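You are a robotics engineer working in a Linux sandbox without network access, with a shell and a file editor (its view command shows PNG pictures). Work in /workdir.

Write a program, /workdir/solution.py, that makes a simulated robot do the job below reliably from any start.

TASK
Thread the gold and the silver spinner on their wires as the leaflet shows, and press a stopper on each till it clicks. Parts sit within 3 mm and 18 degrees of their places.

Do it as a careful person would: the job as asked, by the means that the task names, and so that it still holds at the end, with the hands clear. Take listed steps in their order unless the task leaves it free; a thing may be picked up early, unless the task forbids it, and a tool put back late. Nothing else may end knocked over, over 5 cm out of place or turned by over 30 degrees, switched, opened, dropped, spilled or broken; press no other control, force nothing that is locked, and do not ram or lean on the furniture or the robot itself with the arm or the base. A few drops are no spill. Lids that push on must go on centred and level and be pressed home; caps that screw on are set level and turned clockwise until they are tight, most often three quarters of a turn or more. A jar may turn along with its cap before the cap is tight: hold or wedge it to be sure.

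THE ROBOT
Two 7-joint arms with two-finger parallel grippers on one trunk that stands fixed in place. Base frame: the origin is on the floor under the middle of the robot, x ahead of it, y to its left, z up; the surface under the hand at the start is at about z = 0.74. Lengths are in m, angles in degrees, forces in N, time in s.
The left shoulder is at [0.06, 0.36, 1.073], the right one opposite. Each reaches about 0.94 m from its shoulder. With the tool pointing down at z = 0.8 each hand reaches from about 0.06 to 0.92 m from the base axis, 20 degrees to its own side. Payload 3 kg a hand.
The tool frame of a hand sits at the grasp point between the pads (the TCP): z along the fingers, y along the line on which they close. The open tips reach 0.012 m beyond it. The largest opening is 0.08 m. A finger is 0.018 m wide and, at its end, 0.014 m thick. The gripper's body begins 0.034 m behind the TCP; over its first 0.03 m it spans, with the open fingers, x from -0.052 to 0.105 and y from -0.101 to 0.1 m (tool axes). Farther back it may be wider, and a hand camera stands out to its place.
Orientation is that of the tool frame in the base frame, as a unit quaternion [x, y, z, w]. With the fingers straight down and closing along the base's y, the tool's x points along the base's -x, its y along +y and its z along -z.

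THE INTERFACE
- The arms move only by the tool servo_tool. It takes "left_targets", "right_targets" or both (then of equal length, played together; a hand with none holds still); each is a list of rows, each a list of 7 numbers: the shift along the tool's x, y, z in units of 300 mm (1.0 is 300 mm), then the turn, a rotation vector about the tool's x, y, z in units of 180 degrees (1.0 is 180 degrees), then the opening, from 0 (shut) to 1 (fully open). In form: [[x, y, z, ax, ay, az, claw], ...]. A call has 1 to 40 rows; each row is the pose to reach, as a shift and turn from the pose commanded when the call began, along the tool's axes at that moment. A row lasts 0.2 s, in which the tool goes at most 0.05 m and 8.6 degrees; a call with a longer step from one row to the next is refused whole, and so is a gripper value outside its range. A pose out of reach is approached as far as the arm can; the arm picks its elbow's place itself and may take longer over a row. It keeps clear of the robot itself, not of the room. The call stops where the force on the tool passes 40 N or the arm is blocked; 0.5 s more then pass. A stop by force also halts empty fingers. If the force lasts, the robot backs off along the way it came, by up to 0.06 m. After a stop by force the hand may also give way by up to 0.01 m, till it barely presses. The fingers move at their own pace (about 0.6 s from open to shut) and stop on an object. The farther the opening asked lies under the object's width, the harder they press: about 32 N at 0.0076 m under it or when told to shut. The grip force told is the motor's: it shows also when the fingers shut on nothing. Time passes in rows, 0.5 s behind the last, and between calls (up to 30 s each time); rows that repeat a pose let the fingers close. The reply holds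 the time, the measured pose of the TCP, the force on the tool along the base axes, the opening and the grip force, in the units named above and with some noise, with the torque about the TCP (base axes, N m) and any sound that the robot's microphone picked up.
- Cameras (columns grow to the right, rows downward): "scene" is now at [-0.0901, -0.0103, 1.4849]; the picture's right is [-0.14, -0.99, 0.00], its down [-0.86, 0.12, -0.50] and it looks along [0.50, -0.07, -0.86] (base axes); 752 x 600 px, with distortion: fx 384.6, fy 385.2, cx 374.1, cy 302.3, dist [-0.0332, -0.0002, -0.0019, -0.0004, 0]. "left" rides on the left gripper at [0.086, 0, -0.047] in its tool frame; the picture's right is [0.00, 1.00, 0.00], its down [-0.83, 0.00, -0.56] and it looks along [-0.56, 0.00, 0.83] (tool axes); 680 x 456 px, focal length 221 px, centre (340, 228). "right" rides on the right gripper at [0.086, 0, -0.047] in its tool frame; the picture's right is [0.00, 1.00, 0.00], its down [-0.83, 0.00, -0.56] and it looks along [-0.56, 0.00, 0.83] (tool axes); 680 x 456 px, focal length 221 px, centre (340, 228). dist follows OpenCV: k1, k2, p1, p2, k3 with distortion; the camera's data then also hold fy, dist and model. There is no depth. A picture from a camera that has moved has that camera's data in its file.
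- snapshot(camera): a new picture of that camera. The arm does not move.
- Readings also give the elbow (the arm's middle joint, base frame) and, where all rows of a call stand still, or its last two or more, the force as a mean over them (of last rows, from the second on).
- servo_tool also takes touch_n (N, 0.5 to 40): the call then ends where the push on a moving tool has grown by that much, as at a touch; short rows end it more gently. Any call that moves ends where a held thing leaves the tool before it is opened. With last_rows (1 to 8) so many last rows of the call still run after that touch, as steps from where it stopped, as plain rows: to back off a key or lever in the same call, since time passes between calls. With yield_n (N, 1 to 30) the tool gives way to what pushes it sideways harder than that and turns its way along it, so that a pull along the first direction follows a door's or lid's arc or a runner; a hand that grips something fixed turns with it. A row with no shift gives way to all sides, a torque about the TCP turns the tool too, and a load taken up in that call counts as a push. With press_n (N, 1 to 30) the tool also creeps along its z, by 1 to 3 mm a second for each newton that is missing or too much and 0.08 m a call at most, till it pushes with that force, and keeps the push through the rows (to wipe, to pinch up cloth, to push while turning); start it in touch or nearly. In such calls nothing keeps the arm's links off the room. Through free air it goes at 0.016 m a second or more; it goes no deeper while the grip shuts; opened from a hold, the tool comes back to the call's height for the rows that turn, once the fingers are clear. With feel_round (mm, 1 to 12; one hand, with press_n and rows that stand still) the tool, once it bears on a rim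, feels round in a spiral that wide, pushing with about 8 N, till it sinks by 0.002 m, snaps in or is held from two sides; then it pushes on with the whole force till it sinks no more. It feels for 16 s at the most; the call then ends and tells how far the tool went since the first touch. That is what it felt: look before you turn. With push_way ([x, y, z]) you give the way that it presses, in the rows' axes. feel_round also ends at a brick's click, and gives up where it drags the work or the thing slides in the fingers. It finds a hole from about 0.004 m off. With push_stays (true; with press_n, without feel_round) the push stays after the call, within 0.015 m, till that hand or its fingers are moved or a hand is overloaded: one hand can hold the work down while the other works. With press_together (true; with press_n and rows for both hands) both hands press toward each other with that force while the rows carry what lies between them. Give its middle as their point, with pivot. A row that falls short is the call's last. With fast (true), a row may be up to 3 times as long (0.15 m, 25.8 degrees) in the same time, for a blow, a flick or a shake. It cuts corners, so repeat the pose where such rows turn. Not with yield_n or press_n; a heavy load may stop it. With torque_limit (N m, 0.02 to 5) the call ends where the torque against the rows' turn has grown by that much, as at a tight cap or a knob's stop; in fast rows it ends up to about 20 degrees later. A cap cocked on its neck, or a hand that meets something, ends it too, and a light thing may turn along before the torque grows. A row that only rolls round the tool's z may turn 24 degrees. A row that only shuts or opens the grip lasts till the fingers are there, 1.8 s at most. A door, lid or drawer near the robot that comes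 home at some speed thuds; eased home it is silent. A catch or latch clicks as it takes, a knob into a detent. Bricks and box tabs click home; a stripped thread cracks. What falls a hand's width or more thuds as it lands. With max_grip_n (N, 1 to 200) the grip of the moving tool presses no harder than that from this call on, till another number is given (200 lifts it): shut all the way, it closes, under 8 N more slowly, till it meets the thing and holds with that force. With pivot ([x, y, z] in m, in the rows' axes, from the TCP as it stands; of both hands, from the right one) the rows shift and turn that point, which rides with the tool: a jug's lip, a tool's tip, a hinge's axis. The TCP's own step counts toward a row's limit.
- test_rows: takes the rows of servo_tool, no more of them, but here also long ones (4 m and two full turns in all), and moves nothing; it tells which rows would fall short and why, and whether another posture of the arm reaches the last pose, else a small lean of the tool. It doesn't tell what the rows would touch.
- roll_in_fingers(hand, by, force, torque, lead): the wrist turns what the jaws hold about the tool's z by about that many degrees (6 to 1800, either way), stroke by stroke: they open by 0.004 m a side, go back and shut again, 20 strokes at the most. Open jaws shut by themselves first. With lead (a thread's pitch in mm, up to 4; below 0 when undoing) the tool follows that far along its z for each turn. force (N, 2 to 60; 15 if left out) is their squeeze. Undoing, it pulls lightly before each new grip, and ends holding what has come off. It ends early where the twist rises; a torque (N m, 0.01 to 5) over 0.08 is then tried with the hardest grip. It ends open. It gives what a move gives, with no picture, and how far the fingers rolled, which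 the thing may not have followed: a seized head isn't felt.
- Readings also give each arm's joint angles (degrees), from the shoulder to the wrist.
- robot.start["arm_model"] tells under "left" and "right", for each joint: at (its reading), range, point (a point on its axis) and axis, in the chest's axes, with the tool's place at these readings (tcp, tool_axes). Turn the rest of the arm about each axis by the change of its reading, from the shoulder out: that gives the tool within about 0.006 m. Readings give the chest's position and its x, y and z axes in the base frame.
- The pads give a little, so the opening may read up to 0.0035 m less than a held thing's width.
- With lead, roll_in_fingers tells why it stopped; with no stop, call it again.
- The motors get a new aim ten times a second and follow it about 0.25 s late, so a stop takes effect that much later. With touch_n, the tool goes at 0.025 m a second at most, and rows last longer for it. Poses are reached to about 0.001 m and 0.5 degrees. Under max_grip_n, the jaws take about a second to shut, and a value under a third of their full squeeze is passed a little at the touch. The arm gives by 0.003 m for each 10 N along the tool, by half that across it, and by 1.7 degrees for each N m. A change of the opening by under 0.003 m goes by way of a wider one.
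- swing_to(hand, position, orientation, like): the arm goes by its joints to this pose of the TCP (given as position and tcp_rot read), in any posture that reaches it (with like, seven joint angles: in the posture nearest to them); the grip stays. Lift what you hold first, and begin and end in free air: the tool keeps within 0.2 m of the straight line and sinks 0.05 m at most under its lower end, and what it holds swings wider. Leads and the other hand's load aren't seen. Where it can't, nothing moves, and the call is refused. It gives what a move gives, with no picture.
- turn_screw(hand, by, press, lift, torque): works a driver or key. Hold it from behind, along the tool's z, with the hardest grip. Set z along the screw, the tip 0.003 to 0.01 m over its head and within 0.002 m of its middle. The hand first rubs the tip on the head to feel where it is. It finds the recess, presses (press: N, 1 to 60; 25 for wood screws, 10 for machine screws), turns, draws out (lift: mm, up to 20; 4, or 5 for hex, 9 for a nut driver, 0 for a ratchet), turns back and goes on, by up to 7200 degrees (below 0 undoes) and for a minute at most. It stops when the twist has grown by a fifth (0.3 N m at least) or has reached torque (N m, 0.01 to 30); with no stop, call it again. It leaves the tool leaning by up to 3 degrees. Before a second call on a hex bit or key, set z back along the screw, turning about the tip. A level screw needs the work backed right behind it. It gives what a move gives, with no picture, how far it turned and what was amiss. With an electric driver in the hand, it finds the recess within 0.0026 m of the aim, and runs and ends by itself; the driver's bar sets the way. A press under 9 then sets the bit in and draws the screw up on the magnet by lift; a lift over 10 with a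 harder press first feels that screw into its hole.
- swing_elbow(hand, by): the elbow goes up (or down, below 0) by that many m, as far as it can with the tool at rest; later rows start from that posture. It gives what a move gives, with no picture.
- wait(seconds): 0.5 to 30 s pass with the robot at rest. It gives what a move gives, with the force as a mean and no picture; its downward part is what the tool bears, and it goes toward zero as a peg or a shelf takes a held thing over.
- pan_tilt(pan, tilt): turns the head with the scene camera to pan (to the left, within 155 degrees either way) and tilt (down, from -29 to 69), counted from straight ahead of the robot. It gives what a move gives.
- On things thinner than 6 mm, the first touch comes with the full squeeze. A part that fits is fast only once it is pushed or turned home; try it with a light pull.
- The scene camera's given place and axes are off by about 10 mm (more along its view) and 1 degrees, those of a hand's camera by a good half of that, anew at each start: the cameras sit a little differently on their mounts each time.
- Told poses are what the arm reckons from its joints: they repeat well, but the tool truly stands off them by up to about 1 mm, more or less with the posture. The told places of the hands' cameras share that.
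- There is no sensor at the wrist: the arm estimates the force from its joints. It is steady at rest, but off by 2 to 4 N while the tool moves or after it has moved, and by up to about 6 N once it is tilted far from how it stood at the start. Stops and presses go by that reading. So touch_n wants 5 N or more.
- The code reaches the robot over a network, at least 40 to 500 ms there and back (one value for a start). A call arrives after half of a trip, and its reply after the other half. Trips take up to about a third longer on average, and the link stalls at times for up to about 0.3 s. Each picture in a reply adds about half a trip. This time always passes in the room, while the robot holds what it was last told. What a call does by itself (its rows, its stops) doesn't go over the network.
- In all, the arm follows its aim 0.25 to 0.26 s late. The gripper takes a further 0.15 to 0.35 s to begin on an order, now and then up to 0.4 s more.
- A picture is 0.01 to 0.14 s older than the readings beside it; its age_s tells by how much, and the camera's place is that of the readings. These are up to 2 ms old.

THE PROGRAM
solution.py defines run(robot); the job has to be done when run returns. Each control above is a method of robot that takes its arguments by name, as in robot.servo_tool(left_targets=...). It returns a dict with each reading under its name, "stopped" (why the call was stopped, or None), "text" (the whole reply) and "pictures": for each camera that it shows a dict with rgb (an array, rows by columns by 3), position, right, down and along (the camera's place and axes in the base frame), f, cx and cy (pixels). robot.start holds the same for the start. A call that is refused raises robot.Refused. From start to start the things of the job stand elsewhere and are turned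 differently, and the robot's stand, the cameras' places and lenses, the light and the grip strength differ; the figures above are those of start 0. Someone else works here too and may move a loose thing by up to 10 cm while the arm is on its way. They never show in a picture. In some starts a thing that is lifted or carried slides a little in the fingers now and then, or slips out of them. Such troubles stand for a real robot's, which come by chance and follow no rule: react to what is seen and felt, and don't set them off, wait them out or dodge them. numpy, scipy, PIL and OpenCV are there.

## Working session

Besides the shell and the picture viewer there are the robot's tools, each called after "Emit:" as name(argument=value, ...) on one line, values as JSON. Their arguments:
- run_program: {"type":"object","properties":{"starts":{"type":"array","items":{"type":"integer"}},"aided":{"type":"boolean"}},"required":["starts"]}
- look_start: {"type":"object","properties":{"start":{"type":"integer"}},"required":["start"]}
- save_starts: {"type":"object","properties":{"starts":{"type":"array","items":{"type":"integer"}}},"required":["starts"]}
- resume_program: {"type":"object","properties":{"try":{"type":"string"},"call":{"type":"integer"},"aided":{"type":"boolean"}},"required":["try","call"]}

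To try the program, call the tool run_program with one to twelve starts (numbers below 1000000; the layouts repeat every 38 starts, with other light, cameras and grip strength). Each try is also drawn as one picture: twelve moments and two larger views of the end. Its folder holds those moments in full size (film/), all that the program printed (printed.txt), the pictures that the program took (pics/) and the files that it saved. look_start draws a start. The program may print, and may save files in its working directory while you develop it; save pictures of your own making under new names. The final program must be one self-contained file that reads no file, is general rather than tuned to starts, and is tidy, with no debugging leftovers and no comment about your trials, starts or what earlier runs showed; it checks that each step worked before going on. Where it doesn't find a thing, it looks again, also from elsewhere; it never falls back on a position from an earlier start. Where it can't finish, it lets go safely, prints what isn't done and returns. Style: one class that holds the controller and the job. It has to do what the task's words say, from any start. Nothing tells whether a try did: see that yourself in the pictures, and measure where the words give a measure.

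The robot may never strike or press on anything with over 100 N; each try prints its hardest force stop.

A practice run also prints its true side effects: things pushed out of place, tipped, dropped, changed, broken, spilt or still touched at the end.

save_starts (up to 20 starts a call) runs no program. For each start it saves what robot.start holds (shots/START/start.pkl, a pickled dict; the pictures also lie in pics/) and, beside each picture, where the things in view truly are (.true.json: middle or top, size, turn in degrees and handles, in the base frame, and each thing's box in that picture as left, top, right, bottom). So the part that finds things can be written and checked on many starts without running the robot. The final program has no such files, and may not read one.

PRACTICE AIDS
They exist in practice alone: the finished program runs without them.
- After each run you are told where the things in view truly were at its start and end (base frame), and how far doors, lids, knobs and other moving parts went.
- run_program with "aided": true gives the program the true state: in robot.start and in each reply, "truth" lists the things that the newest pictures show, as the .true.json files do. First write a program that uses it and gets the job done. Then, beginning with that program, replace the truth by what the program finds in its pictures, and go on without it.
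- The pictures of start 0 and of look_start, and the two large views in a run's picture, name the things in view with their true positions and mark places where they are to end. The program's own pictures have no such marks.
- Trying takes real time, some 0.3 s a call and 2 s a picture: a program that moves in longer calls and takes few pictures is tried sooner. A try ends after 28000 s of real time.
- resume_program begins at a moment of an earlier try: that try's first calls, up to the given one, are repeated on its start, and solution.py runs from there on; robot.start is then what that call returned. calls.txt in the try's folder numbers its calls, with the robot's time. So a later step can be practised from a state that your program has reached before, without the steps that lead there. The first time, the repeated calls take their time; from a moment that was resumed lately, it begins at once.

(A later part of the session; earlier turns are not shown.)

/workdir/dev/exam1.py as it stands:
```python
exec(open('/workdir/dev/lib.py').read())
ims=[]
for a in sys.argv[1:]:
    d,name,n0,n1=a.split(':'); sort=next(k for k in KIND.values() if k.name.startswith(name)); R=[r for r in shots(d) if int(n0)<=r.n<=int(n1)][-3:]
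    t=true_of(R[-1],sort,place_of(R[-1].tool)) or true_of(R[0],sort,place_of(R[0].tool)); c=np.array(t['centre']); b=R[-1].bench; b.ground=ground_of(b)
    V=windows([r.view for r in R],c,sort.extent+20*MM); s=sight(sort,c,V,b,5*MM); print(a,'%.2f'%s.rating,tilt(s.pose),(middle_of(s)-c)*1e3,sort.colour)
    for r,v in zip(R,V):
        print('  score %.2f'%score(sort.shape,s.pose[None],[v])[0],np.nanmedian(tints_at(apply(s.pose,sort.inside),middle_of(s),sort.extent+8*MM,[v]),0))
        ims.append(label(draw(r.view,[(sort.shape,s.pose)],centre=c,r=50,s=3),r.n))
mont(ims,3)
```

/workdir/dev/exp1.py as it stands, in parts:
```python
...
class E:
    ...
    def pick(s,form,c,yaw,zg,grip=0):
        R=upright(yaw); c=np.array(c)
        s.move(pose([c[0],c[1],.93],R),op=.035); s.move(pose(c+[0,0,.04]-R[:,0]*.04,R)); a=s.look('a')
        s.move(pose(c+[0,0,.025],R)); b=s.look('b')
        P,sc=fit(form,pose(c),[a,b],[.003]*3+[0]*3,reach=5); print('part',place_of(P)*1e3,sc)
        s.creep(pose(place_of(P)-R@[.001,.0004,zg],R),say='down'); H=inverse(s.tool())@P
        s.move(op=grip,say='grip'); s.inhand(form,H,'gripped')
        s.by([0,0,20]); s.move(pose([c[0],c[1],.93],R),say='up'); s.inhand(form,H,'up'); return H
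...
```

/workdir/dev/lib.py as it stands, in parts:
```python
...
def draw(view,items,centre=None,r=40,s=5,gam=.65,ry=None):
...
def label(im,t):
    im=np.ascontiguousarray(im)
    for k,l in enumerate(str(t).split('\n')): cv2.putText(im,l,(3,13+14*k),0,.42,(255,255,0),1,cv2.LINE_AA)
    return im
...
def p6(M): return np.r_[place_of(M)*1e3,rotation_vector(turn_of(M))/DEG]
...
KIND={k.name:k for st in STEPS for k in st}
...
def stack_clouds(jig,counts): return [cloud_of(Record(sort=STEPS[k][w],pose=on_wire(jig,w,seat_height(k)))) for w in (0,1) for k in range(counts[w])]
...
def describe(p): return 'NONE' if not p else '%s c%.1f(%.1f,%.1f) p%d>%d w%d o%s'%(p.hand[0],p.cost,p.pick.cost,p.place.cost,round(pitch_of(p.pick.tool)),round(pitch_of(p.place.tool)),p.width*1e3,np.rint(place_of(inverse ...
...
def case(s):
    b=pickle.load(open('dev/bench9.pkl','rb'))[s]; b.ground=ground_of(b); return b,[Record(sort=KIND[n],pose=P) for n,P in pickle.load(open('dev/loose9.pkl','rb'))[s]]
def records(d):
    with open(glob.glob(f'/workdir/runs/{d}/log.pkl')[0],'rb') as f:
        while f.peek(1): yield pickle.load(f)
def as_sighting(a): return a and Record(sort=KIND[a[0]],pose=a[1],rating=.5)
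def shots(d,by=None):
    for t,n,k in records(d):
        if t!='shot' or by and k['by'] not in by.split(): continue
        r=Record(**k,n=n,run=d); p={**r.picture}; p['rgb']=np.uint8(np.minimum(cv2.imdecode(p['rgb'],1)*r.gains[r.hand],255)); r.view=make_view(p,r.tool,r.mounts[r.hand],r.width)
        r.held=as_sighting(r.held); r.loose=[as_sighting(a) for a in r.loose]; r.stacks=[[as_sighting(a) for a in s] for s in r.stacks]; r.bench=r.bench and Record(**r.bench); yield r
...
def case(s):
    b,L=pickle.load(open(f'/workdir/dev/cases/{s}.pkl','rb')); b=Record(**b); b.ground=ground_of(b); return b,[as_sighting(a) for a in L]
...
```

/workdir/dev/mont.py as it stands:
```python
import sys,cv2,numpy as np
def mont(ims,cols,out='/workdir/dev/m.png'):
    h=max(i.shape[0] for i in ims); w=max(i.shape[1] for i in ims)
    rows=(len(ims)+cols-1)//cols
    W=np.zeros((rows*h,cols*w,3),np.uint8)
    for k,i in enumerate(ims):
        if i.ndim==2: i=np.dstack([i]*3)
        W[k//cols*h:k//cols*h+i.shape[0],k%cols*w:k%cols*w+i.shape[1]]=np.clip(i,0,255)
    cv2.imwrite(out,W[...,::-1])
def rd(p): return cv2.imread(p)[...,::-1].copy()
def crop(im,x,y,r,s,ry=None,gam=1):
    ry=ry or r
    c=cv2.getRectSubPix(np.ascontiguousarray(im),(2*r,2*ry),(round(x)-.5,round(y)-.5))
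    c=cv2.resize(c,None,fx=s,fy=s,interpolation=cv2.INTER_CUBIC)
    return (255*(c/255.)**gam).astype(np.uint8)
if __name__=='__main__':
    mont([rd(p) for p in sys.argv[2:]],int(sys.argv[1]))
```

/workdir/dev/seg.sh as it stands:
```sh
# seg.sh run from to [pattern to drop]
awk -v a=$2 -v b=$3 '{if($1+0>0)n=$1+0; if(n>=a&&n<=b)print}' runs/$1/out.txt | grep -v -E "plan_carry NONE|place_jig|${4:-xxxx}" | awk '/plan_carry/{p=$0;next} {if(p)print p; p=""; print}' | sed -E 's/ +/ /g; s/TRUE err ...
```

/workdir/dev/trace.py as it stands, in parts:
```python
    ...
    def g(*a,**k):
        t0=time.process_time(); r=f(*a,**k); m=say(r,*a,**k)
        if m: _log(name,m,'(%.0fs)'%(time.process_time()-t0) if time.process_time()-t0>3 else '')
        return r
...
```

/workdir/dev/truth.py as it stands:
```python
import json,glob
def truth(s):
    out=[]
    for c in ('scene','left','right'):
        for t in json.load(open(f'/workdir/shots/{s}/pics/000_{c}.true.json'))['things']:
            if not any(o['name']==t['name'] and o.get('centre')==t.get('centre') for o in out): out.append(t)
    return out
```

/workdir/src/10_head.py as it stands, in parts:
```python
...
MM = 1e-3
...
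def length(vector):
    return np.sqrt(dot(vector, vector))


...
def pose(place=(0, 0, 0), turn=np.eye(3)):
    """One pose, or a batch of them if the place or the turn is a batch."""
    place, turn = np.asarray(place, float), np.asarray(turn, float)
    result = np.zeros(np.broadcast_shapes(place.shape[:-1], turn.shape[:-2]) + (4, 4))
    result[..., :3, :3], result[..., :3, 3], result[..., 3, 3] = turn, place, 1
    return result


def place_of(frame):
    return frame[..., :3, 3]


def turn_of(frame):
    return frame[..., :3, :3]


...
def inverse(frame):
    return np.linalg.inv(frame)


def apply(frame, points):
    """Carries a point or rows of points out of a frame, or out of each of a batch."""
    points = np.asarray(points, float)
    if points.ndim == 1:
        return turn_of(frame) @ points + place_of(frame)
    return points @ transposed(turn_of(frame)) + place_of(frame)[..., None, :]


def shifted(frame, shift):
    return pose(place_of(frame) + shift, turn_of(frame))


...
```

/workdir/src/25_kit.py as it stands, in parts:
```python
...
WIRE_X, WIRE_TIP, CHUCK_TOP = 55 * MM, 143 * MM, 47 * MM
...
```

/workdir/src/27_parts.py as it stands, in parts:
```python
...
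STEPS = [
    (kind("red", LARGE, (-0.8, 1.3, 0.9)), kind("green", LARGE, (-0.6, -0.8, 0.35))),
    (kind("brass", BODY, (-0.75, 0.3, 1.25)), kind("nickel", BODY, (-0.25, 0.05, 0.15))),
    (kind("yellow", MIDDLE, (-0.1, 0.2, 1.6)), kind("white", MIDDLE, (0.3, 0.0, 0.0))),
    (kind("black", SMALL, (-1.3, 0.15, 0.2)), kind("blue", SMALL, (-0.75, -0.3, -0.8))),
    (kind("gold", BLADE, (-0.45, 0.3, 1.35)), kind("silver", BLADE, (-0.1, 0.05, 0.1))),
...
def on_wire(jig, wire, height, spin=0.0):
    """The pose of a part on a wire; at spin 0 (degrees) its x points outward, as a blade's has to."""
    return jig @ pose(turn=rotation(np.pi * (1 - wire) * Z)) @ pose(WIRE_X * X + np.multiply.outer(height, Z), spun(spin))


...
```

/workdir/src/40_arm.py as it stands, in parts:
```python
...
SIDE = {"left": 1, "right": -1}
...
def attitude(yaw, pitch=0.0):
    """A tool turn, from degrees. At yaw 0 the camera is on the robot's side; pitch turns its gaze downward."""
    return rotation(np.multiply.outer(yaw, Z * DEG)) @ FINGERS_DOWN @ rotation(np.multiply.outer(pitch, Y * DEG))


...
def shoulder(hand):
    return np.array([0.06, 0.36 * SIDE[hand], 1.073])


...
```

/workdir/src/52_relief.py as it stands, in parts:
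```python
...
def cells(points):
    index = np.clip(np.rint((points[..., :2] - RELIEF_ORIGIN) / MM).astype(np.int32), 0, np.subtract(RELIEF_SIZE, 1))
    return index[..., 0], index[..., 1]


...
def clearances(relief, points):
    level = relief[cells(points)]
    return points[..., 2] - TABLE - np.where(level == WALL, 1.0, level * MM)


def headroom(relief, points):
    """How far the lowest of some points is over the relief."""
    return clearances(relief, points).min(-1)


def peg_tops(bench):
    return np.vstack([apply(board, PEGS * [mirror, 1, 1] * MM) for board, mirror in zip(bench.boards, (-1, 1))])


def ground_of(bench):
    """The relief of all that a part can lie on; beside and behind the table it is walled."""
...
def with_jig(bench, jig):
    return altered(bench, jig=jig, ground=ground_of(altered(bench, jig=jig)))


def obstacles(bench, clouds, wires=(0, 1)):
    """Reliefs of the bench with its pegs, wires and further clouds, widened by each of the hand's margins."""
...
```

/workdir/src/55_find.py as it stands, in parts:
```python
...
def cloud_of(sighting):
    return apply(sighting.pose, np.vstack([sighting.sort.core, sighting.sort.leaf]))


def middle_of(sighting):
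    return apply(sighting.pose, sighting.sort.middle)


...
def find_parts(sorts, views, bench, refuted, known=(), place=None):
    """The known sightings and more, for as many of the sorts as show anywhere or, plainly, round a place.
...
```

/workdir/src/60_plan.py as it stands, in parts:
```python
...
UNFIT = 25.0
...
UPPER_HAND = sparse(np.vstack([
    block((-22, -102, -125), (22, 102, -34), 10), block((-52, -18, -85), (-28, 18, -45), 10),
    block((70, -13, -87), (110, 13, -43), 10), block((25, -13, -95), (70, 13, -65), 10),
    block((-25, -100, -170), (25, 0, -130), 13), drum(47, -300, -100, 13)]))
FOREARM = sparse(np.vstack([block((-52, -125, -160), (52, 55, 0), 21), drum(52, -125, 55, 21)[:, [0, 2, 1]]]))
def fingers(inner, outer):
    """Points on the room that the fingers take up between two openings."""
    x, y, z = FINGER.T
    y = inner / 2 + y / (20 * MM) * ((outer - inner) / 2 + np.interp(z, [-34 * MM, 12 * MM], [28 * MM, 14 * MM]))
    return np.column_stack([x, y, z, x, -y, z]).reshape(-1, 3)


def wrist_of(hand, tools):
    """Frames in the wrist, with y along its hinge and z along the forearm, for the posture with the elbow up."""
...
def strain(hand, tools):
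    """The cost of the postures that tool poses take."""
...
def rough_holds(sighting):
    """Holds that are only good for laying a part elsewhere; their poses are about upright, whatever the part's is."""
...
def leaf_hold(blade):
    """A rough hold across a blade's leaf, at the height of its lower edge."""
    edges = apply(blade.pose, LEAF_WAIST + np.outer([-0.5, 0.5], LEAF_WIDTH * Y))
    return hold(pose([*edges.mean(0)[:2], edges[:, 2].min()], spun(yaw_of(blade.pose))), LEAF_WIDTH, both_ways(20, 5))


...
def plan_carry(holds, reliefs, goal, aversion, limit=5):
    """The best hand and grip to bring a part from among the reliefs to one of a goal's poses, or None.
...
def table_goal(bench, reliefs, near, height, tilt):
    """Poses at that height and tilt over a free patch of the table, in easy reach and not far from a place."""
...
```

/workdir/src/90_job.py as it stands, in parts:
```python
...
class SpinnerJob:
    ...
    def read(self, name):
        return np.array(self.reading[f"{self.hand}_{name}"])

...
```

```bash
cd /workdir && export OMP_NUM_THREADS=1 && cat > dev/t1.py <<'E'
exec(open('/workdir/dev/lib.py').read())
last={}
for t,n,k in records(sys.argv[1]):
    if t!='shot': continue
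    for x in k['truth']:
        if any(w in x['name'] for w in sys.argv[2:]):
            c=np.array(x['centre'])*1e3
            if x['name'] not in last or length(c-last[x['name']])>1.5:
                print(n,x['name'],c,x['yaw'],x['tilt']); last[x['name']]=c
b=Record(**k['bench']); print([p6(B) for B in b.boards]); print(p6(b.jig),p6(b.leaflet)); print(peg_tops(b)*1e3)
E
python dev/t1.py 028_start44 board pink "silver bl"; W=200 sh dev/seg.sh 028_start44 450 605 "fit_jig|sight_in_hand|sight " | head -50
```

```text
4 pink bead [ 675. -257.  760.] -89.0 0
4 silver spinner board [ 700. -257.  769.] -89.0 0
22 gold spinner board [690. 243. 769.] -90.0 0
551 pink bead [ 673. -252.  760.] -86.0 0
562 silver spinner board [ 698. -250.  769.] -86.0 0
606 pink bead [ 680. -246.  760.] -86.0 0
623 silver spinner board [ 704. -244.  769.] -86.0 0
825 pink bead [608.  59. 939.] -92.0 0
827 pink bead [609.  60. 903.] -92.0 0
841 pink bead [597. -77. 746.] -107.0 121
[array([689.88, 243.56, 740.  ,   0.  ,  -0.  , -90.21]), array([ 700.8 , -257.45,  740.  ,    0.  ,   -0.  ,  -88.82])]
[622.68  11.69 740.    -0.    -0.   102.62] [855.04 -40.76 740.    -0.    -0.   -95.81]
[[ 734.65  183.4   768.  ]
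 [ 664.88  243.66  768.  ]
 [ 734.88  243.39  768.  ]
 [ 735.08  298.39  800.  ]
 [ 664.65  183.66  778.  ]
 [ 665.1   303.66  767.  ]
 [ 624.65  183.81  769.  ]
 [ 744.56 -196.54  768.  ]
 [ 675.81 -257.97  768.  ]
 [ 745.79 -256.53  768.  ]
 [ 746.92 -311.52  800.  ]
 [ 674.58 -197.98  778.  ]
 [ 677.04 -317.96  767.  ]
 [ 634.58 -198.8   769.  ]]
 451 667 sight_on_wire gold blade 0.59 dz-0.6 [634.5 -43.1 856. ] t8 y-76 E [-0.2 0.1 -0.4] t9 y-77 
 451 667 ===== silver blade
 453 672 plan_push r c6.2 o78 lean12 by [-44.6 4.2] -> [ 769.4 -136.4 746.7] t52 y-29 (20s)
 457 697 choose_plan push 8.6 (22s)
 469 715 plan_carry r c25.0(21.1,0.4) p2>0 w9 o[4.5 9. ] 
 471 715 plan_push r c4.0 o78 lean10 by [-42.4 3.8] -> [ 769.7 -136.5 746.9] t54 y-27 (22s)
 473 715 choose_plan push 7.8 (25s)
 481 756 plan_carry r c17.7(12.8,0.5) p2>0 w9 o[6. 9.] 
 483 756 plan_push r c3.7 o78 lean11 by [-40.6 3. ] -> [ 771.4 -135.7 747.6] t53 y-29 (22s)
 485 756 choose_plan push 7.7 (24s)
 493 793 creep True 761.6:0/0 760.5:0/2 759.4:1/2 759.6:4/2 759.5:5/4
 497 800 ===== silver blade
 507 811 find_parts 5 of 1 grey:0.41 grey:0.38 silv:0.41 (50s)
 507 811 plan_push r c3.6 o78 lean2 by [-32.7 68.2] -> [764.5 -85.5 746.2] t48 y-45 (21s)
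 509 811 choose_plan push 9.7 (22s)
 522 861 plan_push r c3.5 o78 lean2 by [-23.5 61.5] -> [768.4 -97.5 746.9] t45 y-40 (17s)
 524 861 choose_plan push 9.7 (18s)
 532 893 plan_push r c3.1 o78 lean2 by [-22. 62.4] -> [767.8 -97.3 746.8] t45 y-37 (15s)
 534 893 choose_plan push 9.5 (16s)
 542 921 creep True 762.7:0/0 761.4:-2/1 760.7:-0/1 759.5:-1/2 758.7:-1/1
 544 922 ! row 15 (right hand): F changed by as much as was asked None [766.2 -95.4 764.4] [-0.3, 3.5, 0.0]
 548 932 ===== silver blade
 558 944 find_parts 5 of 1 grey:0.41 grey:0.38 
 582 975 plan_carry r c6.6(1.2,2.0) p-4>40 w7 o[-4.5 9. ] 
 588 984 set_jaws width 6.4 F[-1. 1.3 7.7] 
Setback: the right hand didn't arrive (it fell short).
 601 1008 ===== silver blade
```

```bash
cd /workdir && cat src/25_kit.py src/50_scene.py
```

```text
# ---------------------------------------------------------------- the bench

def pads_shape(opening):
    edges = np.array([[(9.5, 2, 9.1), (9.5, 7, 9.1)], [(9.5, 9.08, 7), (9.5, 9.08, -4.5)],
                      [(7.5, 8.15, -5.9), (-6.5, 8.15, -5.9)], [(-8.1, 2, -5.9), (-8.1, 7, -5.9)]])
    return shape([row for side in (-1, 1) for start, end in (edges + Y * opening / 2 / MM) * [1, side, 1]
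                  for row in line(start, end, 6)])


def leaflet_panel(left, right, bottom, top, step):
    return frame_lines([u * X + v * LEAFLET_UP for u, v in ((left, bottom), (right, bottom), (right, top), (left, top))],
                       step)


WIRE_X, WIRE_TIP, CHUCK_TOP = 55 * MM, 143 * MM, 47 * MM
LEAFLET_UP = rotation(-30 * DEG * X) @ Z
# The pegs of the right board in millimetres (x, y, top); the left board mirrors them.
PEGS = np.array([(-60, 45, 28), (0, -25, 28), (0, 45, 28), (55, 45, 60), (-60, -25, 38), (60, -25, 27), (-60, -65, 29)])

TABLE_SHAPE = shape(line((-400, -590, 0), (-400, 440, 0), 30) + line((-240, 600, 0), (380, 600, 0), 20)
                    + line((-390, -600, 0), (380, -600, 0), 20))
LEAFLET_SHAPE = shape(leaflet_panel(-210.5, 210.5, 5.5, 320, 30) + leaflet_panel(9.3, 192.4, 16, 84.8, 15))
BOARD_SHAPE = shape(rectangle(0, 0, 7, 99.8, 89.6, 12) + rectangle(0, -79.2, 7.6, 42.7, 7.2, 12))


# ---------------------------------------------------------------- finding the fixtures

FLAT = [10 * MM, 10 * MM, 0, 0, 0, 3 * DEG]


def standing(xs, ys, yaws):
    """Poses on the table for all combinations of these places and yaws (in degrees)."""
    rows = grid(xs, ys, [TABLE], yaws)
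    return pose(rows[:, :3], spun(rows[:, 3]))


def find_fixture(form, guesses, views):
    """Searches the two highest views for a large thing, then fits it to all."""
    highest = sorted(views, key=lambda view: -view.camera[2, 3])[:2]
    rough, _ = fit(form, guesses, highest, FLAT, reach=5)
    return fit(form, shifted(rough, square(12, 3) * MM), views, FLAT, keep=10)


def find_fixtures(views):
    """The table, the leaflet, the left and the right board and the jig, or None if one of them doesn't show."""
    jigs = [jig for view in views for jig, quality in [find_jig(view, jig_shape())] if quality > 0.3]
    if not jigs:
        return None
    found = [find_fixture(TABLE_SHAPE, standing(spaced(0.45, 1.0, 0.01), spaced(-0.3, 0.3, 0.01), [-3, 0, 3]), views)]
    x, y, _ = place_of(found[0][0])
    found.append(find_fixture(LEAFLET_SHAPE, standing(x + spaced(0.05, 0.3, 0.012), y + spaced(-0.2, 0.2, 0.012),
                                                      spaced(-108, -72, 3)), views))
    for side in (1, -1):
        found.append(find_fixture(BOARD_SHAPE, standing(x + spaced(-0.18, 0.15, 0.012), y + side * spaced(0.1, 0.42, 0.012),
                                                        spaced(-120, -60, 6)), views))
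    (table, leaflet, *boards, jig), scores = zip(*found, fit(jig_shape(), jigs, views, FLAT))
    return Record(table=table, leaflet=leaflet, boards=boards, jig=jig) if min(scores) > 0.3 else None


def table_white(views):
    """The gains that make the table grey in these views."""
    points = grid(spaced(0.4, 0.8, 0.02), spaced(-0.52, 0.44, 0.02), [TABLE])
    colours = np.vstack([colours_at(view, points) for view in views]) + 1
    return np.nanmedian(colours.mean(1, keepdims=True) / colours, axis=0)


def colours_at(view, points):
    """The colours that points have in a view; NaN where they are hidden."""
    pixels = project(view, points)[0]
    layers = [ndimage.map_coordinates(view.rgb[..., k], [pixels[..., 1], pixels[..., 0]], np.float32, order=1)
              for k in range(3)]
    return np.where(pixel_index(view, pixels)[2][..., None], np.stack(layers, -1), np.nan)


def tint(colours):
    """Log lightness, redness and yellowness."""
    return np.log(colours + np.float32(4)) @ np.float32([[0.35, 1, 0.5], [0.5, -1, 0.5], [0.15, 0, -1]])


def label_guesses(view):
    """Poses of the jig that would put its gold label on a yellow patch of the view."""
    _, red, yellow = np.moveaxis(tint(cv2.blur(view.rgb, (3, 3))), -1, 0)
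    mask = cv2.morphologyEx(np.uint8((yellow > 0.7) & (red < 0.5) & ~view.hidden), cv2.MORPH_CLOSE, np.ones((5, 5)))
    _, _, stats, centres = cv2.connectedComponentsWithStats(mask)
    rays = np.insert((centres[1:] - view.centre) / view.f, 2, 1, axis=1) @ turn_of(view.camera).T
    depths = (TABLE + 25 * MM - view.camera[2, 3]) / rays[:, 2]
    areas = stats[1:, cv2.CC_STAT_AREA] * (depths / view.f / MM) ** 2
    labels = (place_of(view.camera) + depths[:, None] * rays)[(depths > 0) & (areas > 200) & (areas < 3000)]
    turns = spun(np.arange(0, 360, 4))
    offsets = pose(grid(spaced(43, 67, 4), [25.4], [-25]) * MM)
    return (pose(labels[:, None, None], turns[:, None]) @ offsets).reshape(-1, 4, 4)


def find_jig(view, form, former=None):
    """The jig's pose and score from one view; it is sought only as far from a former pose as a hand might push it."""
    guesses = label_guesses(view)
    if former is not None:
        guesses = guesses[(length(place_of(guesses) - place_of(former)) < 0.13) & (guesses[:, :3, 0] @ former[:3, 0] > 0.5)]
    return fit(form, guesses, [view], FLAT, reach=4) if len(guesses) else (None, 0.0)
```

```bash
cd /workdir && export OMP_NUM_THREADS=1 && cat > dev/t2.py <<'E'
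exec(open('/workdir/dev/lib.py').read())
R=[r for r in shots('028_start44') if 859<r.n<=873]
r=R[-1]; b=r.bench; b.ground=ground_of(b); sort=KIND['pink bead']
F=find_parts([sort],[q.view for q in R],b,[],r.loose,place_of(on_wire(b.jig,1,0)))
f=F[-1]; print(f.sort.name,p6(f.pose),f.rating,apply(inverse(b.jig),place_of(f.pose))*1e3)
cl=[cloud_of(g) for g in r.loose]+[apply(b.jig,cloud_of(p)) for p in sum(r.stacks,[])]
rel=obstacles(b,cl); pickle.dump(({k:v for k,v in vars(b).items() if k!='ground'},f.pose,cl),open('dev/p44.pkl','wb'))
av=lambda h,t:0
patch=table_goal(b,rel,place_of(f.pose),.02,0)
print(describe(plan_carry(rough_holds(f),rel,patch,av)))
h=rough_holds(f)[0]; print(h.width)
for hand in SIDE:
  for yaw in (13,193):
    for pitch in (-30,-20,-10,0,10,20,30):
      for ox in (-6,6):
        T=pose(middle_of(f),attitude(yaw,pitch))@pose(-np.array([ox,0,8])*MM); j=fingers(h.width-MM,h.width+6*MM); tips=apply(T,j); up=apply(T,UPPER_HAND)
        print(hand,yaw,pitch,ox,'%.1f'%strain(hand,T),np.array([headroom(rel[1],tips),headroom(rel[3],tips),headroom(rel[6],up),headroom(rel[14],up),headroom(rel[14],apply(wrist_of(hand,T),FOREARM))])*1e3) if headroom(rel[1],tips)>-3*MM else 0
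mont([draw(q.view,[(sort.shape,f.pose)],r=100,s=2) for q in R],3)
E
python dev/t2.py
```

```text
pink bead [597.65 -77.31 745.38  84.    18.    -0.  ] 0.5026964339127442 [-80.34  43.61   5.38]
NONE
0.012000000000000002
left 13 -10 -6 0.3 [ -1.16 -23.03 -65.43 -77.43  35.84]
left 13 0 -6 0.2 [  1.38 -23.62 -84.62 -84.62  25.98]
left 193 0 6 0.2 [  1.38 -23.62 -50.62 -64.62  25.98]
left 193 10 6 0.2 [ -1.16 -23.03 -46.28 -67.61  35.84]
right 13 -10 -6 0.6 [ -1.16 -23.03 -65.43 -77.43 143.  ]
right 13 0 -6 0.1 [  1.38 -23.62 -84.62 -84.62 168.44]
right 193 0 6 0.3 [  1.38 -23.62 -50.62 -64.62 168.44]
right 193 10 6 0.7 [ -1.16 -23.03 -46.28 -67.61 143.  ]
```

View /workdir/dev/m.png

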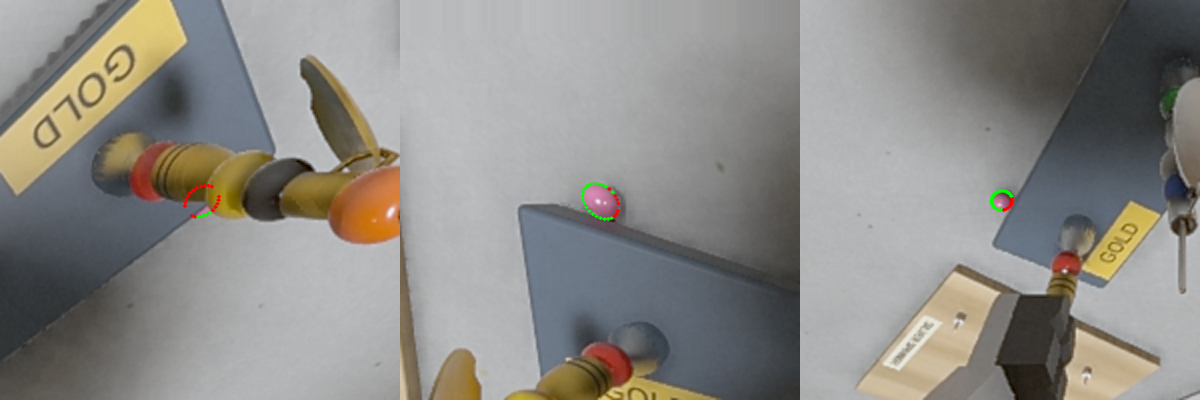

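```bash
cd /workdir && export OMP_NUM_THREADS=1 && cat > dev/t3.py <<'E'
exec(open('/workdir/dev/lib.py').read())
seen=[]
for t,n,k in records(sys.argv[1]):
    if t!='shot': continue
    for x in k['truth']:
        if any(w in x['name'] for w in sys.argv[2:]):
            c=np.array(x['centre'])*1e3
            if not any(a==x['name'] and length(c-d)<2 for a,d in seen):
                print(n,x['name'],c,x['yaw'],x['tilt']); seen.append((x['name'],c))
b=Record(**k['bench']); print(p6(b.jig),p6(b.leaflet))
E
python dev/t3.py 028_start43 stopper jig; W=200 sh dev/seg.sh 028_start43 660 736 "fit_jig|sight_in_hand|creep" | head -40; python dev/exam1.py 028_start43:grey:881:884 028_start43:grey:857:863 028_start43:grey:1017:1027; cat src/27_parts.py
```

```text
4 spinner jig [741.  11. 811.] -77.0 0
4 wire stopper [868.  45. 746.] -137.0 0
4 wire stopper [ 813. -235.  755.] -115.0 0
602 wire stopper [728.  64. 934.] 2.0 0
604 wire stopper [729.  64. 900.] 2.0 0
619 wire stopper [728.  65. 881.] 1.0 0
644 wire stopper [729.  63. 881.] 1.0 0
693 wire stopper [876.  56. 746.] 143.0 90
760 spinner jig [743.   2. 811.] -77.0 0
760 wire stopper [731.  56. 881.] 1.0 0
877 spinner jig [747. -16. 811.] -79.0 0
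877 wire stopper [737.  37. 881.] -1.0 0
[747.47 -16.06 740.     0.    -0.   -78.83] [925.59  -1.6  740.    -0.    -0.   -89.07]
 660 1040 plan_carry l c14.6(11.2,0.7) p30>30 w17 o[-3. 9.] 
 660 1040 plan_shove l c24.8 lean23 slide 35 
 662 1040 choose_plan push 15.1 (22s)
 666 1070 sight 0.40/0.46 b-0.24 [868.2 45.5 745.9] t180 y180 E [ 0.2 0.5 -0.1] t0 y-137 
 669 1074 sight 0.42/0.55 b-0.36 [868.1 45.6 746. ] t180 y180 E [ 0.1 0.6 -0. ] t0 y-137 
 672 1077 sight 0.45/0.36 b0.00 [868.1 45.5 747.1] t0 y-0 E [0.1 0.5 1.1] t0 y-137 
 672 1077 plan_push l c24.0 o78 lean9 by [11.1 27.9] -> [875.6 54.8 747.1] t0 y-32 (19s)
 674 1077 plan_carry l c11.3(8.1,0.7) p30>30 w17 o[-4.5 8. ] 
 674 1077 plan_shove l c22.0 lean23 slide 35 (3s)
 676 1077 choose_plan push 14.5 (23s)
 688 1120 ===== grey stopper
 700 1139 find_parts 1 of 1 grey:0.29 (4s)
 700 1139 plan_push l c33.0 o78 lean45 by [-35.8 -16. ] -> [859.5 45.1 745.7] t90 y-62 (13s)
 702 1139 plan_carry l c9.6(4.4,1.0) p40>40 w17 o[-6. 9.] 
 702 1139 plan_shove l c18.3 lean23 slide 35 
 704 1139 choose_plan shove 16.1 (16s)
 707 1164 sight 0.48/0.48 b0.00 [875.9 56. 746.1] t90 y-129 E [-0.1 0. 0.1] t90 y143 
 710 1168 sight 0.46/0.41 b0.00 [876. 56.3 746.3] t90 y-128 E [0. 0.3 0.3] t90 y143 
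 713 1171 sight 0.49/0.50 b0.00 [875.9 56.6 746.4] t90 y-127 E [-0.1 0.6 0.4] t90 y143 
 718 1180 sight 0.30/0.24 b0.00 [877.5 54. 746.8] t0 y0 E [ 1.5 -2. 0.8] t90 y143 
 718 1180 plan_push l c30.4 o78 lean9 by [10.4 28.3] -> [884.2 65.2 746.8] t0 y-25 (17s)
 720 1180 plan_carry l c12.0(7.9,0.9) p40>40 w17 o[-4.5 9. ] 
 720 1180 plan_shove l c21.8 lean23 slide 35 (3s)
 722 1180 choose_plan shove 17.3 (21s)
 726 1210 sight 0.43/0.44 b0.00 [874. 58.1 747.1] t90 y-122 E [-2. 2.1 1.1] t90 y143 
 729 1215 sight 0.43/0.38 b0.00 [874. 58.1 747.1] t90 y-127 E [-2. 2.1 1.1] t90 y143 
 732 1219 sight 0.45/0.52 b0.00 [873.9 58.2 747.2] t90 y-123 E [-2.1 2.2 1.2] t90 y143 
 732 1219 plan_push l c25.3 o78 lean38 by [-41.5 -11. ] -> [846.8 44. 747.2] t90 y-75 (13s)
 734 1219 plan_carry l c9.2(5.6,1.0) p40>40 w17 o[-4.5 8. ] 
 734 1219 plan_shove l c18.6 lean24 slide 19 (3s)
 736 1219 choose_plan shove 16.2 (17s)
028_start43:grey:881:884 0.18 0.00011459665254114654 [ 2.23 -1.8   0.57] [-0.3  0.  -0.1]
  score 0.21 [-0.33  0.02 -0.01]
  score 0.14 [-0.3  -0.01 -0.06]
028_start43:grey:857:863 -1.00 0.00011459665254114654 [  -5.    -5.  -109.5] [-0.3  0.  -0.1]
  score 0.00 [nan nan nan]
028_start43:grey:1017:1027 -0.39 0.00011459665254114654 [   1.02    4.74 -109.47] [-0.3  0.  -0.1]
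  score 0.23 [-0.06  0.26  0.64]
# ---------------------------------------------------------------- the kit
# A part's frame has its origin in the middle of the bore, and z up along the bore as it sits on the wire.

def family(name, profile, form, mouths, rests, leaf=np.empty((0, 3)), waist=0.0):
    """What parts of one form share. Mouths are the open ends (1 is the top), rests the rolls and tilts in degrees
    at which such a part lies, the likeliest first, and the waist is the height at which it is gripped."""
    core, half = turned([(1.5, profile[0][1]), *profile, (1.5, profile[-1][1])]), profile[-1][1]
    outside = sparse(np.vstack([core, leaf]), 80)
    middle = (outside.min(0) + outside.max(0)) / 2 * bool(len(leaf))
    inside, extent = sparse(leaf if len(leaf) else core, 40), length(outside - middle).max()
    bores = [row for end in mouths for row in ring(1.6, end * (half - 0.9), (end * 90,) * 2, 10, least=0.6)]
    return Record(family=name, profile=profile, shape=form, core=core, leaf=leaf, mouths=mouths, waist=waist * MM,
                  rests=np.insert(rests, 0, 0, axis=1), detail=altered(form, creases=np.vstack([form.creases, bores])),
                  half=half * MM, radius=max(profile)[0] * MM, outside=outside, middle=middle,
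                  inside=0.6 * inside + 0.4 * inside.mean(0), extent=extent, footing=0.85 * extent)


def bead(radius, half):
    profile = [(np.sqrt(radius ** 2 - z ** 2), z) for z in np.linspace(-half, half, 9)]
    return family("bead", profile, shape(ball=radius - 0.2), [1, -1], [(0, 0)])


def body():
    profile = [(5.3, -13), (6.7, -11), (6.8, -8), (6.75, -4), (6.45, 0), (5.85, 4), (4.95, 8), (2.9, 13)]
    form = shape(ring(2.9, 13, (25, 90), 12) + ring(5.3, -13, (-20, -90), 14), flank(profile, 1.5),
                 stripes=ring(6.7, -8, (0, 0), 28, least=0.15) + ring(6.7, -4, (0, 0), 28, least=0.15))
    return family("body", profile, form, [1, -1], [(0, 0), (0, -90)], waist=-5)


def stopper():
    form = shape(ring(4.1, 6.5, (45, 90), 14) + ring(5.9, 4.4, (0, 45), 18) + ring(5.9, -6.0, (0, -90), 18),
                 flank([(5.9, -5), (5.9, 4)], 1.5))
    return family("stopper", [(6, -6.5), (6, 4.4), (4.1, 6.5)], form, [-1], [(0, 0), (0, -90), (0, 180)])


def leaf_points(angles, share=1.0):
    """Points round a blade's leaf in millimetres, at a share of its width."""
    return ([8.6, 0, 0.65] + np.outer(1 - np.cos(angles), [11.1, 0, -17.75])
            + np.outer(share * 11.93 * np.sin(angles) * (1 - 0.23 * np.cos(angles)), Y))


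def blade():
    sleeve = [(3.9, -5.4), (3.9, 5.4)]
    corners = leaf_points(np.linspace(0.25, 2 * np.pi - 0.25, 49))
    face = unit(np.cross(corners[24] - corners[0], Y))
    rim = [row for start, end in itertools.pairwise(corners) for row in line(start, end, 1, face, least=0.15)]
    form = shape(rim + ring(3.9, 5.4, (0, 90), 12) + ring(3.9, -5.4, (0, -90), 12), flank(sleeve, 2))
    leaf = [leaf_points(np.linspace(0, np.pi, 90), share) * MM for share in np.linspace(-1, 1, 35)]
    return family("blade", sleeve, form, [1, -1], [(0, -40), (0, 120), (-67, -80), (67, -80)],
                  np.vstack([*leaf, block((4, -1, 0), (9, 1, 2), 0.7)]))


def kind(name, its_family, colour):
    """A kind of part; its colour is its usual tint against the table, which varies more if it gleams."""
    return Record(name=f"{name} {its_family.family}", colour=np.array(colour), gleam=its_family.family == "blade",
                  **vars(its_family))


LARGE, MIDDLE, SMALL, BODY, BLADE = bead(8, 7.4), bead(7, 6.4), bead(6, 5.3), body(), blade()
LEAF_WAIST, LEAF_WIDTH = np.array([22, 0, -20.7]) * MM, 24.5 * MM
# How a resting blade may lean, by itself or on a board's edge: yaw, roll and tilt in degrees.
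BLADE_LEANS = np.array([(0, 0, 0), (0, -14, 0), (0, 14, 0), (0, 0, -11), (0, 0, 11)])
WIRES = ("gold", "silver")
# The leaflet's steps: what goes on the gold wire and what on the silver one.
STEPS = [
    (kind("red", LARGE, (-0.8, 1.3, 0.9)), kind("green", LARGE, (-0.6, -0.8, 0.35))),
    (kind("brass", BODY, (-0.75, 0.3, 1.25)), kind("nickel", BODY, (-0.25, 0.05, 0.15))),
    (kind("yellow", MIDDLE, (-0.1, 0.2, 1.6)), kind("white", MIDDLE, (0.3, 0.0, 0.0))),
    (kind("black", SMALL, (-1.3, 0.15, 0.2)), kind("blue", SMALL, (-0.75, -0.3, -0.8))),
    (kind("gold", BLADE, (-0.45, 0.3, 1.35)), kind("silver", BLADE, (-0.1, 0.05, 0.1))),
    (kind("orange", SMALL, (-0.5, 0.8, 1.15)), kind("pink", SMALL, (-0.2, 0.7, 0.0))),
    (kind("grey", stopper(), (-0.3, 0.0, -0.1)),) * 2,
]
BLADE_STEP, DROOP = 4, 9 * DEG
FORK = np.array([18, 0, -13]) * MM  # where the fingertips are, in a blade's frame, when they straddle its leaf
FORK_WIDTH = 25 * MM
FORK_LAG = 8  # the degrees by which the leaf trails the fingers that swing it


def on_wire(jig, wire, height, spin=0.0):
    """The pose of a part on a wire; at spin 0 (degrees) its x points outward, as a blade's has to."""
    return jig @ pose(turn=rotation(np.pi * (1 - wire) * Z)) @ pose(WIRE_X * X + np.multiply.outer(height, Z), spun(spin))


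def seat_height(step):
    """How high over the table the middle of a step's part ends."""
    if STEPS[step][0].family == "stopper":
        return WIRE_TIP - 2.5 * MM
    return CHUCK_TOP + sum(2 * sort.half for sort, _ in STEPS[:step]) + STEPS[step][0].half


def jig_shape(counts=(0, 0), topmost=0):
    """The jig's labels and, with so many parts on each wire, its bare end and so many of the topmost parts."""
    labels, flanks = [], []
    for x, count in zip((-55, 55), counts):
        labels += rectangle(x, -25.4, 25.2, 32.25, 9.72, 5)
        if count < len(STEPS):
            flanks += flank([(1, seat_height(count - 1) / MM + 8 if count else 55), (1, 141)], 3, x)
        for step in range(max(count - topmost, 0), count):
            flanks += flank(np.add(STEPS[step][0].profile, [-0.1, seat_height(step) / MM]), 2, x)
    return shape(labels, flanks)
```

View /workdir/dev/m.png

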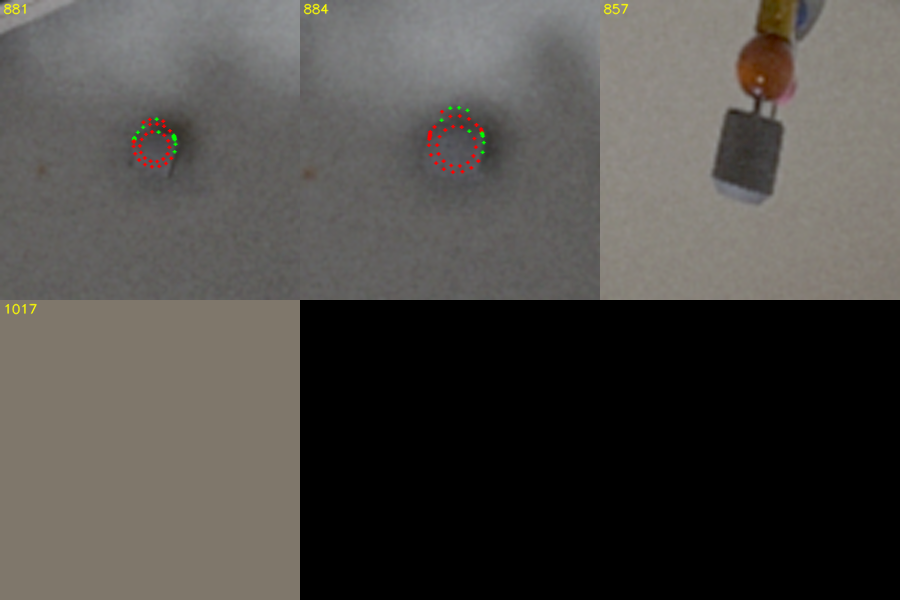

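```bash
cd /workdir && sed -n '799,803p;815,818p' runs/028_start43/calls.txt | cut -c1-400; cat runs/028_start43/printed.txt | head -20; grep -l "blocked" runs/02[4-8]*/out.txt; grep -h "! .*blocked" runs/02[4-8]*/out.txt | cut -c1-160; ls runs/028_start43/film
```

```text
799 1369.0 s snapshot
800 1370.7 s servo_tool
801 1372.2 s servo_tool
802 1373.5 s servo_tool
803 1375.8 s servo_tool
815 1403.2 s servo_tool
816 1404.5 s servo_tool
817 1405.7 s servo_tool
818 1408.0 s servo_tool
runs/025_start37/out.txt
runs/028_start43/out.txt
 483   759   ! row 3 (right hand): the arm was blocked (forearm on something ou None [828.8 -21.2 767.5] [0.4, 1.7, 0.6]
 555   896   ! row 3 (right hand): the arm was blocked (forearm on something ou None [828.7 -21.2 766.7] [-1.9, 1.3, 1.0]
 618  1000   ! row 3 (right hand): the arm was blocked (forearm on something ou None [828.8 -21.4 766.7] [-0.4, 2.1, -0.3]
 680  1107   ! row 3 (right hand): the arm was blocked (forearm on something ou None [829.  -21.  767.3] [-0.6, 1.7, 0.2]
 744  1215   ! row 2 (right hand): the arm was blocked (forearm on something ou None [829.1 -22.1 767.2] [-0.2, 1.3, -0.2]
 807  1320   ! row 2 (right hand): the arm was blocked (forearm on something ou None [828.8 -21.9 767.6] [-1.4, 2.9, 0.3]
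 869  1426   ! row 3 (right hand): the arm was blocked (forearm on something ou None [828.5 -21.  766.7] [-0.8, 1.8, 0.1]
 932  1531   ! row 3 (right hand): the arm was blocked (forearm on something ou None [830.  -21.7 766.8] [-2.5, 2.1, 0.2]
1018  1684   ! row 3 (right hand): the arm was blocked (forearm on something ou None [829.3 -22.4 766.3] [-1.4, 1.6, 0.4]
1079  1787   ! row 3 (right hand): the arm was blocked (forearm on something ou None [829.1 -22.3 766.5] [-1.3, 0.6, 0.3]
 801  1371   ! row 5 (left hand): the arm was blocked (forearm on something out None [903.1 100.  791.5] [-0.5, -0.4, 0.4]
 816  1403   ! row 4 (left hand): the arm was blocked (forearm on something out None [894.5 104.3 790.9] [-0.1, -0.8, 0.0]
00_0s.png
01_52s.png
02_125s.png
03_194s.png
04_303s.png
05_464s.png
06_748s.png
07_923s.png
08_1157s.png
09_1435s.png
10_1779s.png
11_2118s.png
```

```bash
cd /workdir && export OMP_NUM_THREADS=1 && cat > dev/t4.py <<'E'
exec(open('/workdir/dev/lib.py').read())
r=[r for r in shots('028_start43') if r.n==814][0]; b=r.bench; b.ground=ground_of(b)
T=pose(np.array([894.5,104.3,790.9])*MM,turn_of(r.tool)); print(r.tool)
cl=[apply(b.jig,cloud_of(p)) for p in sum(r.stacks,[])]; rel=obstacles(b,cl)
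W=wrist_of('left',T); print(W); F=apply(W,FOREARM)
for m in (1,6,14): c=clearances(rel[m],F); print(m,c.min()*1e3,F[c.argmin()]*1e3,FOREARM[c.argmin()]*1e3); c=clearances(rel[m],apply(T,UPPER_HAND)); print('  ',c.min()*1e3,UPPER_HAND[c.argmin()]*1e3)
for w in (0,1):
    tip=place_of(on_wire(b.jig,w,WIRE_TIP+4*MM)); print(tip*1e3,'in wrist',apply(inverse(W),tip)*1e3,'in tool',apply(inverse(T),tip)*1e3)
print(length(place_of(W)-shoulder('left')),strain('left',T))
E
python dev/t4.py
```

```text
[[ 0.87 -0.    0.49  0.89]
 [ 0.04 -1.   -0.07  0.1 ]
 [ 0.49  0.08 -0.87  0.82]
 [ 0.    0.    0.    1.  ]]
[[ 0.48 -0.32  0.8   0.72]
 [-0.26 -0.94 -0.26  0.15]
 [ 0.84 -0.1  -0.54  0.93]
 [ 0.    0.    0.    1.  ]]
1 106.81903011074836 [715.91  97.28 871.82] [-36.77  55.    36.77]
   59.84581263069773 [110. -13. -43.]
6 103.34175048763653 [716.73 181.93 881.34] [-50.23 -25.    13.46]
   50.845812630697736 [110. -13. -43.]
14 44.09012399947651 [737.9   87.83 884.09] [-13.46  55.    50.23]
   37.84581263069772 [110. -13. -43.]
[730.56  56.07 887.  ] in wrist [-6.36 86.95 49.77] in tool [ -97.97   56.39 -160.19]
[755.93 -50.96 887.  ] in wrist [ 33.46 177.76  94.31] in tool [ -80.13  163.   -139.82]
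0.7097224471134597 2.4770708275081925
```

```bash
cd /workdir && export OMP_NUM_THREADS=1 && cat dev/jig4.py dev/p37.py | head -60; ls dev/cases | tr '\n' ' '; cat dev/plan2.py
```

```text
exec(open('/workdir/dev/lib.py').read())
for s,name in eval(sys.argv[1]):
    b,L=case(s); f=max([f for f in L if f.sort.name.startswith(name)],key=lambda f:f.pose[0,3]); step=next(k for k,st in enumerate(STEPS) if any(f.sort is d for d in st))
    C=[cloud_of(g) for g in L if g is not f and any(g.sort is d for st in STEPS[step+1:] for d in st)]
    def RA(slide,wires=(0,1)): c=with_jig(b,b.jig@pose(slide*X)); return obstacles(c,C+stack_clouds(c.jig,[step+1,step]),wires)
    G=table_goal(b,RA(0),place_of(f.pose),.02,0); o=[]; t0=time.time()
    for d in spaced(-45,45,7.5):
        R=RA(d*MM); r=plan_carry(rough_holds(f)+[leaf_hold(f)]*(step==4),R,G,lambda h,t:0,UNFIT); o.append('%.0f:%s'%(d,'%.0f'%r.pick.cost if r else '-'))
    print(s,name,' '.join(o),'%.0fs'%(time.time()-t0))
exec(open('/workdir/dev/lib.py').read())
b,L=case(37); f=next(f for f in L if f.sort.name=='silver blade'); C=[cloud_of(g) for g in L if g is not f and any(g.sort is d for st in STEPS[5:] for d in st)]
print('sleeve to foot',apply(inverse(b.leaflet),place_of(f.pose))*1e3, apply(inverse(b.leaflet),cloud_of(f))[:,1].max()*1e3)
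wires=eval(sys.argv[1]); R=obstacles(b,C+(stack_clouds(b.jig,[5,4]) if wires else []),wires)
UNFIT=25.
fav=[]
for k in range(3):
    st=plan_push(f,R,fav,lambda h,t:0); print(wires,fav[-1],st and (st.hand,st.pick.cost*3,st.pick.opening,p6(pushed(f,np.array([[st.pick.tool,st.place.tool]]),st.pick.opening,.5)[0,-1]@inverse(f.pose))[5]))
# a grip across the leaf
w=apply(f.pose,LEAF_WAIST); y0=yaw_of(f.pose); G=grid(y0+both_ways(30,5),spaced(-60,60,5),spaced(-10,10,5),[-6,0,6])
T=pose([w[0],w[1],TABLE+1.6*MM],attitude(G[:,0],G[:,1])@rotation(np.outer(G[:,2]*DEG,X)))@pose(np.outer(G[:,3],X)*MM); J=fingers(.024,.032); T[:,2,3]+=TABLE+1.6*MM-apply(T,J)[...,2].min(1)
for h in SIDE:
    s=strain(h,T); c=crowding(h,T,J,R,400); i=np.argmin(s+c); print(h,G[i]-[y0,0,0,0],s[i],c[i])
0.pkl 1.pkl 10.pkl 11.pkl 12.pkl 13.pkl 14.pkl 15.pkl 16.pkl 17.pkl 18.pkl 19.pkl 2.pkl 20.pkl 21.pkl 22.pkl 23.pkl 24.pkl 25.pkl 26.pkl 27.pkl 28.pkl 29.pkl 3.pkl 30.pkl 31.pkl 33.pkl 34.pkl 35.pkl 36.pkl 37.pkl 4.pkl 5.pkl 6.pkl 7.pkl 8.pkl 9.pkl exec(open('/workdir/dev/lib.py').read())
for s in sorted(int(f[:-4]) for f in os.listdir('dev/cases'))[int(sys.argv[1])::2]:
  b,L=case(s); step=4
  for w in (0,1):
        f=[f for f in L if f.sort is STEPS[step][w]]
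        if not f: continue
        f=f[0]; C=[cloud_of(g) for g in L if g is not f and (any(g.sort is d for st in STEPS[step+1:] for d in st) or g.sort is STEPS[step][1])]+stack_clouds(b.jig,[step+w,step]); R=obstacles(b,C)
        p=plan_carry([true_hold(f)],R,wire_goal(b.jig,w,step,obstacles(b,C,[1-w])),lambda h,t:0)
        if p and p.pick.cost<6.5: continue
        G=table_goal(b,R,place_of(f.pose),.02,0); q=plan_carry(rough_holds(f),R,G,lambda h,t:0)
        if q and q.pick.cost<4.5: continue
        print(s,f.sort.name,'t%d'%tilt(f.pose),p and '%.0f'%p.pick.cost,q and '%.0f'%q.pick.cost,describe(plan_carry([leaf_hold(f)],R,G,lambda h,t:0)),flush=True)
```

```bash
cd /workdir && export OMP_NUM_THREADS=1 && cat >> dev/lib.py <<'E'
def hard_case(key):
    """bench, part, other clouds, stack counts"""
    s,name=key.split(':')[:2]
    if '_' in s:
        k=next(k for t,n,k in records(s) if t=='shot' and n>=int(key.split(':')[2])); b=Record(**k['bench']); b.ground=ground_of(b); L=[as_sighting(a) for a in k['loose']]
    else: b,L=case(int(s))
    f=max([f for f in L if f.sort.name.startswith(name)],key=lambda f:f.pose[0,3]); step=next(k for k,st in enumerate(STEPS) if any(f.sort is d for d in st))
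    C=[cloud_of(g) for g in L if g is not f and (any(g.sort is d for st in STEPS[step+1:] for d in st) or g.sort is STEPS[step][1] and step<6)]
    return b,f,C,[step+(f.sort is STEPS[step][1]),step]
E
cat > dev/jig5.py <<'E'
exec(open('/workdir/dev/lib.py').read())
ims=[]
for key in sys.argv[1:]:
    b,f,C,cnt=hard_case(key)
    def RA(jig): c=with_jig(b,jig); return obstacles(c,C+stack_clouds(jig,cnt))
    R0=RA(b.jig); G=table_goal(b,R0,place_of(f.pose),.02,0); t0=time.time(); print(key,p6(f.pose)[:2],'jig',p6(b.jig)[[0,1,5]])
    im=cv2.applyColorMap(np.uint8(np.minimum(np.sqrt(R0[1].astype(float))*25,255)),cv2.COLORMAP_BONE)[...,::-1].copy(); im[cells(cloud_of(f))]=(255,0,0); c=cells(place_of(b.jig)); ims.append(label(im[c[0]-150:c[0]+250,c[1]-200:c[1]+200][::-1,::-1],key))
    for dx in (30,0,-15,-30,-44,-70):
        o=[]
        for dy in (70,44,30,15,0,-15,-30,-44,-70):
            if np.hypot(dx,dy)>45 and dx*dy: o.append('   '); continue
            R=RA(shifted(b.jig,np.array([dx,dy,0])*MM)); r=plan_carry(rough_holds(f)[:1]+[leaf_hold(f)]*(f.sort.family=='blade'),R,G,lambda h,t:0,UNFIT); o.append('%3.0f'%r.pick.cost if r else '  -')
        print('%4d'%dx,''.join(o),flush=True)
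    print('%.0fs'%(time.time()-t0))
mont(ims,3)
E
(python dev/jig5.py 37:silver > /tmp/a.txt 2>&1 &) ; python dev/jig5.py 8:red 8:nickel 5:grey 028_start41:yellow:245 028_start44:pink:876; cat /tmp/a.txt
```

```text
8:red [891.14 -82.8 ] jig [776.11   0.36 -95.72]
  30         -  -  -  -  -      
   0   7  7 16  -  -  -  -  -  -
 -15        16 16  -  -  -      
 -30         6  6  6  -  -      
 -44               -            
 -70               -            
8s
8:nickel [851.12   4.88] jig [776.11   0.36 -95.72]
  30         -  -  -  -  -      
   0   -  -  -  -  -  -  -  -  -
 -15         -  -  -  -  -      
 -30         - 22  -  -  -      
 -44               -            
 -70               -            
25s
5:grey [869.2   44.94] jig [740.57  11.51 -76.66]
  30         -  -  -  - 15      
   0   -  -  -  -  -  - 15  9  2
 -15         -  -  -  - 16      
 -30         -  -  -  - 20      
 -44               -            
 -70               -            
6s
028_start41:yellow:245 [868.39 -70.39] jig [ 703.95 -129.68    3.82]
  30         -  -  -  -  -      
   0   -  -  -  -  -  -  7  4  3
 -15         -  -  - 18  6      
 -30         -  -  - 15  7      
 -44               -            
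 -70               -            
13s
37:silver [859.38  -8.13] jig [644.83  -7.13 -80.96]
  30         -  -  -  -  -      
   0   -  -  -  -  -  -  -  -  -
 -15         -  -  -  -  -      
 -30         -  -  -  -  -      
 -44               -            
 -70               -            
7sTraceback (most recent call last):
  File "/workdir/dev/jig5.py", line 4, in <module>
    b,f,C,cnt=hard_case(key)
              ~~~~~~~~~^^^^^
  File "<string>", line 111, in hard_case
ValueError: max() iterable argument is empty
```

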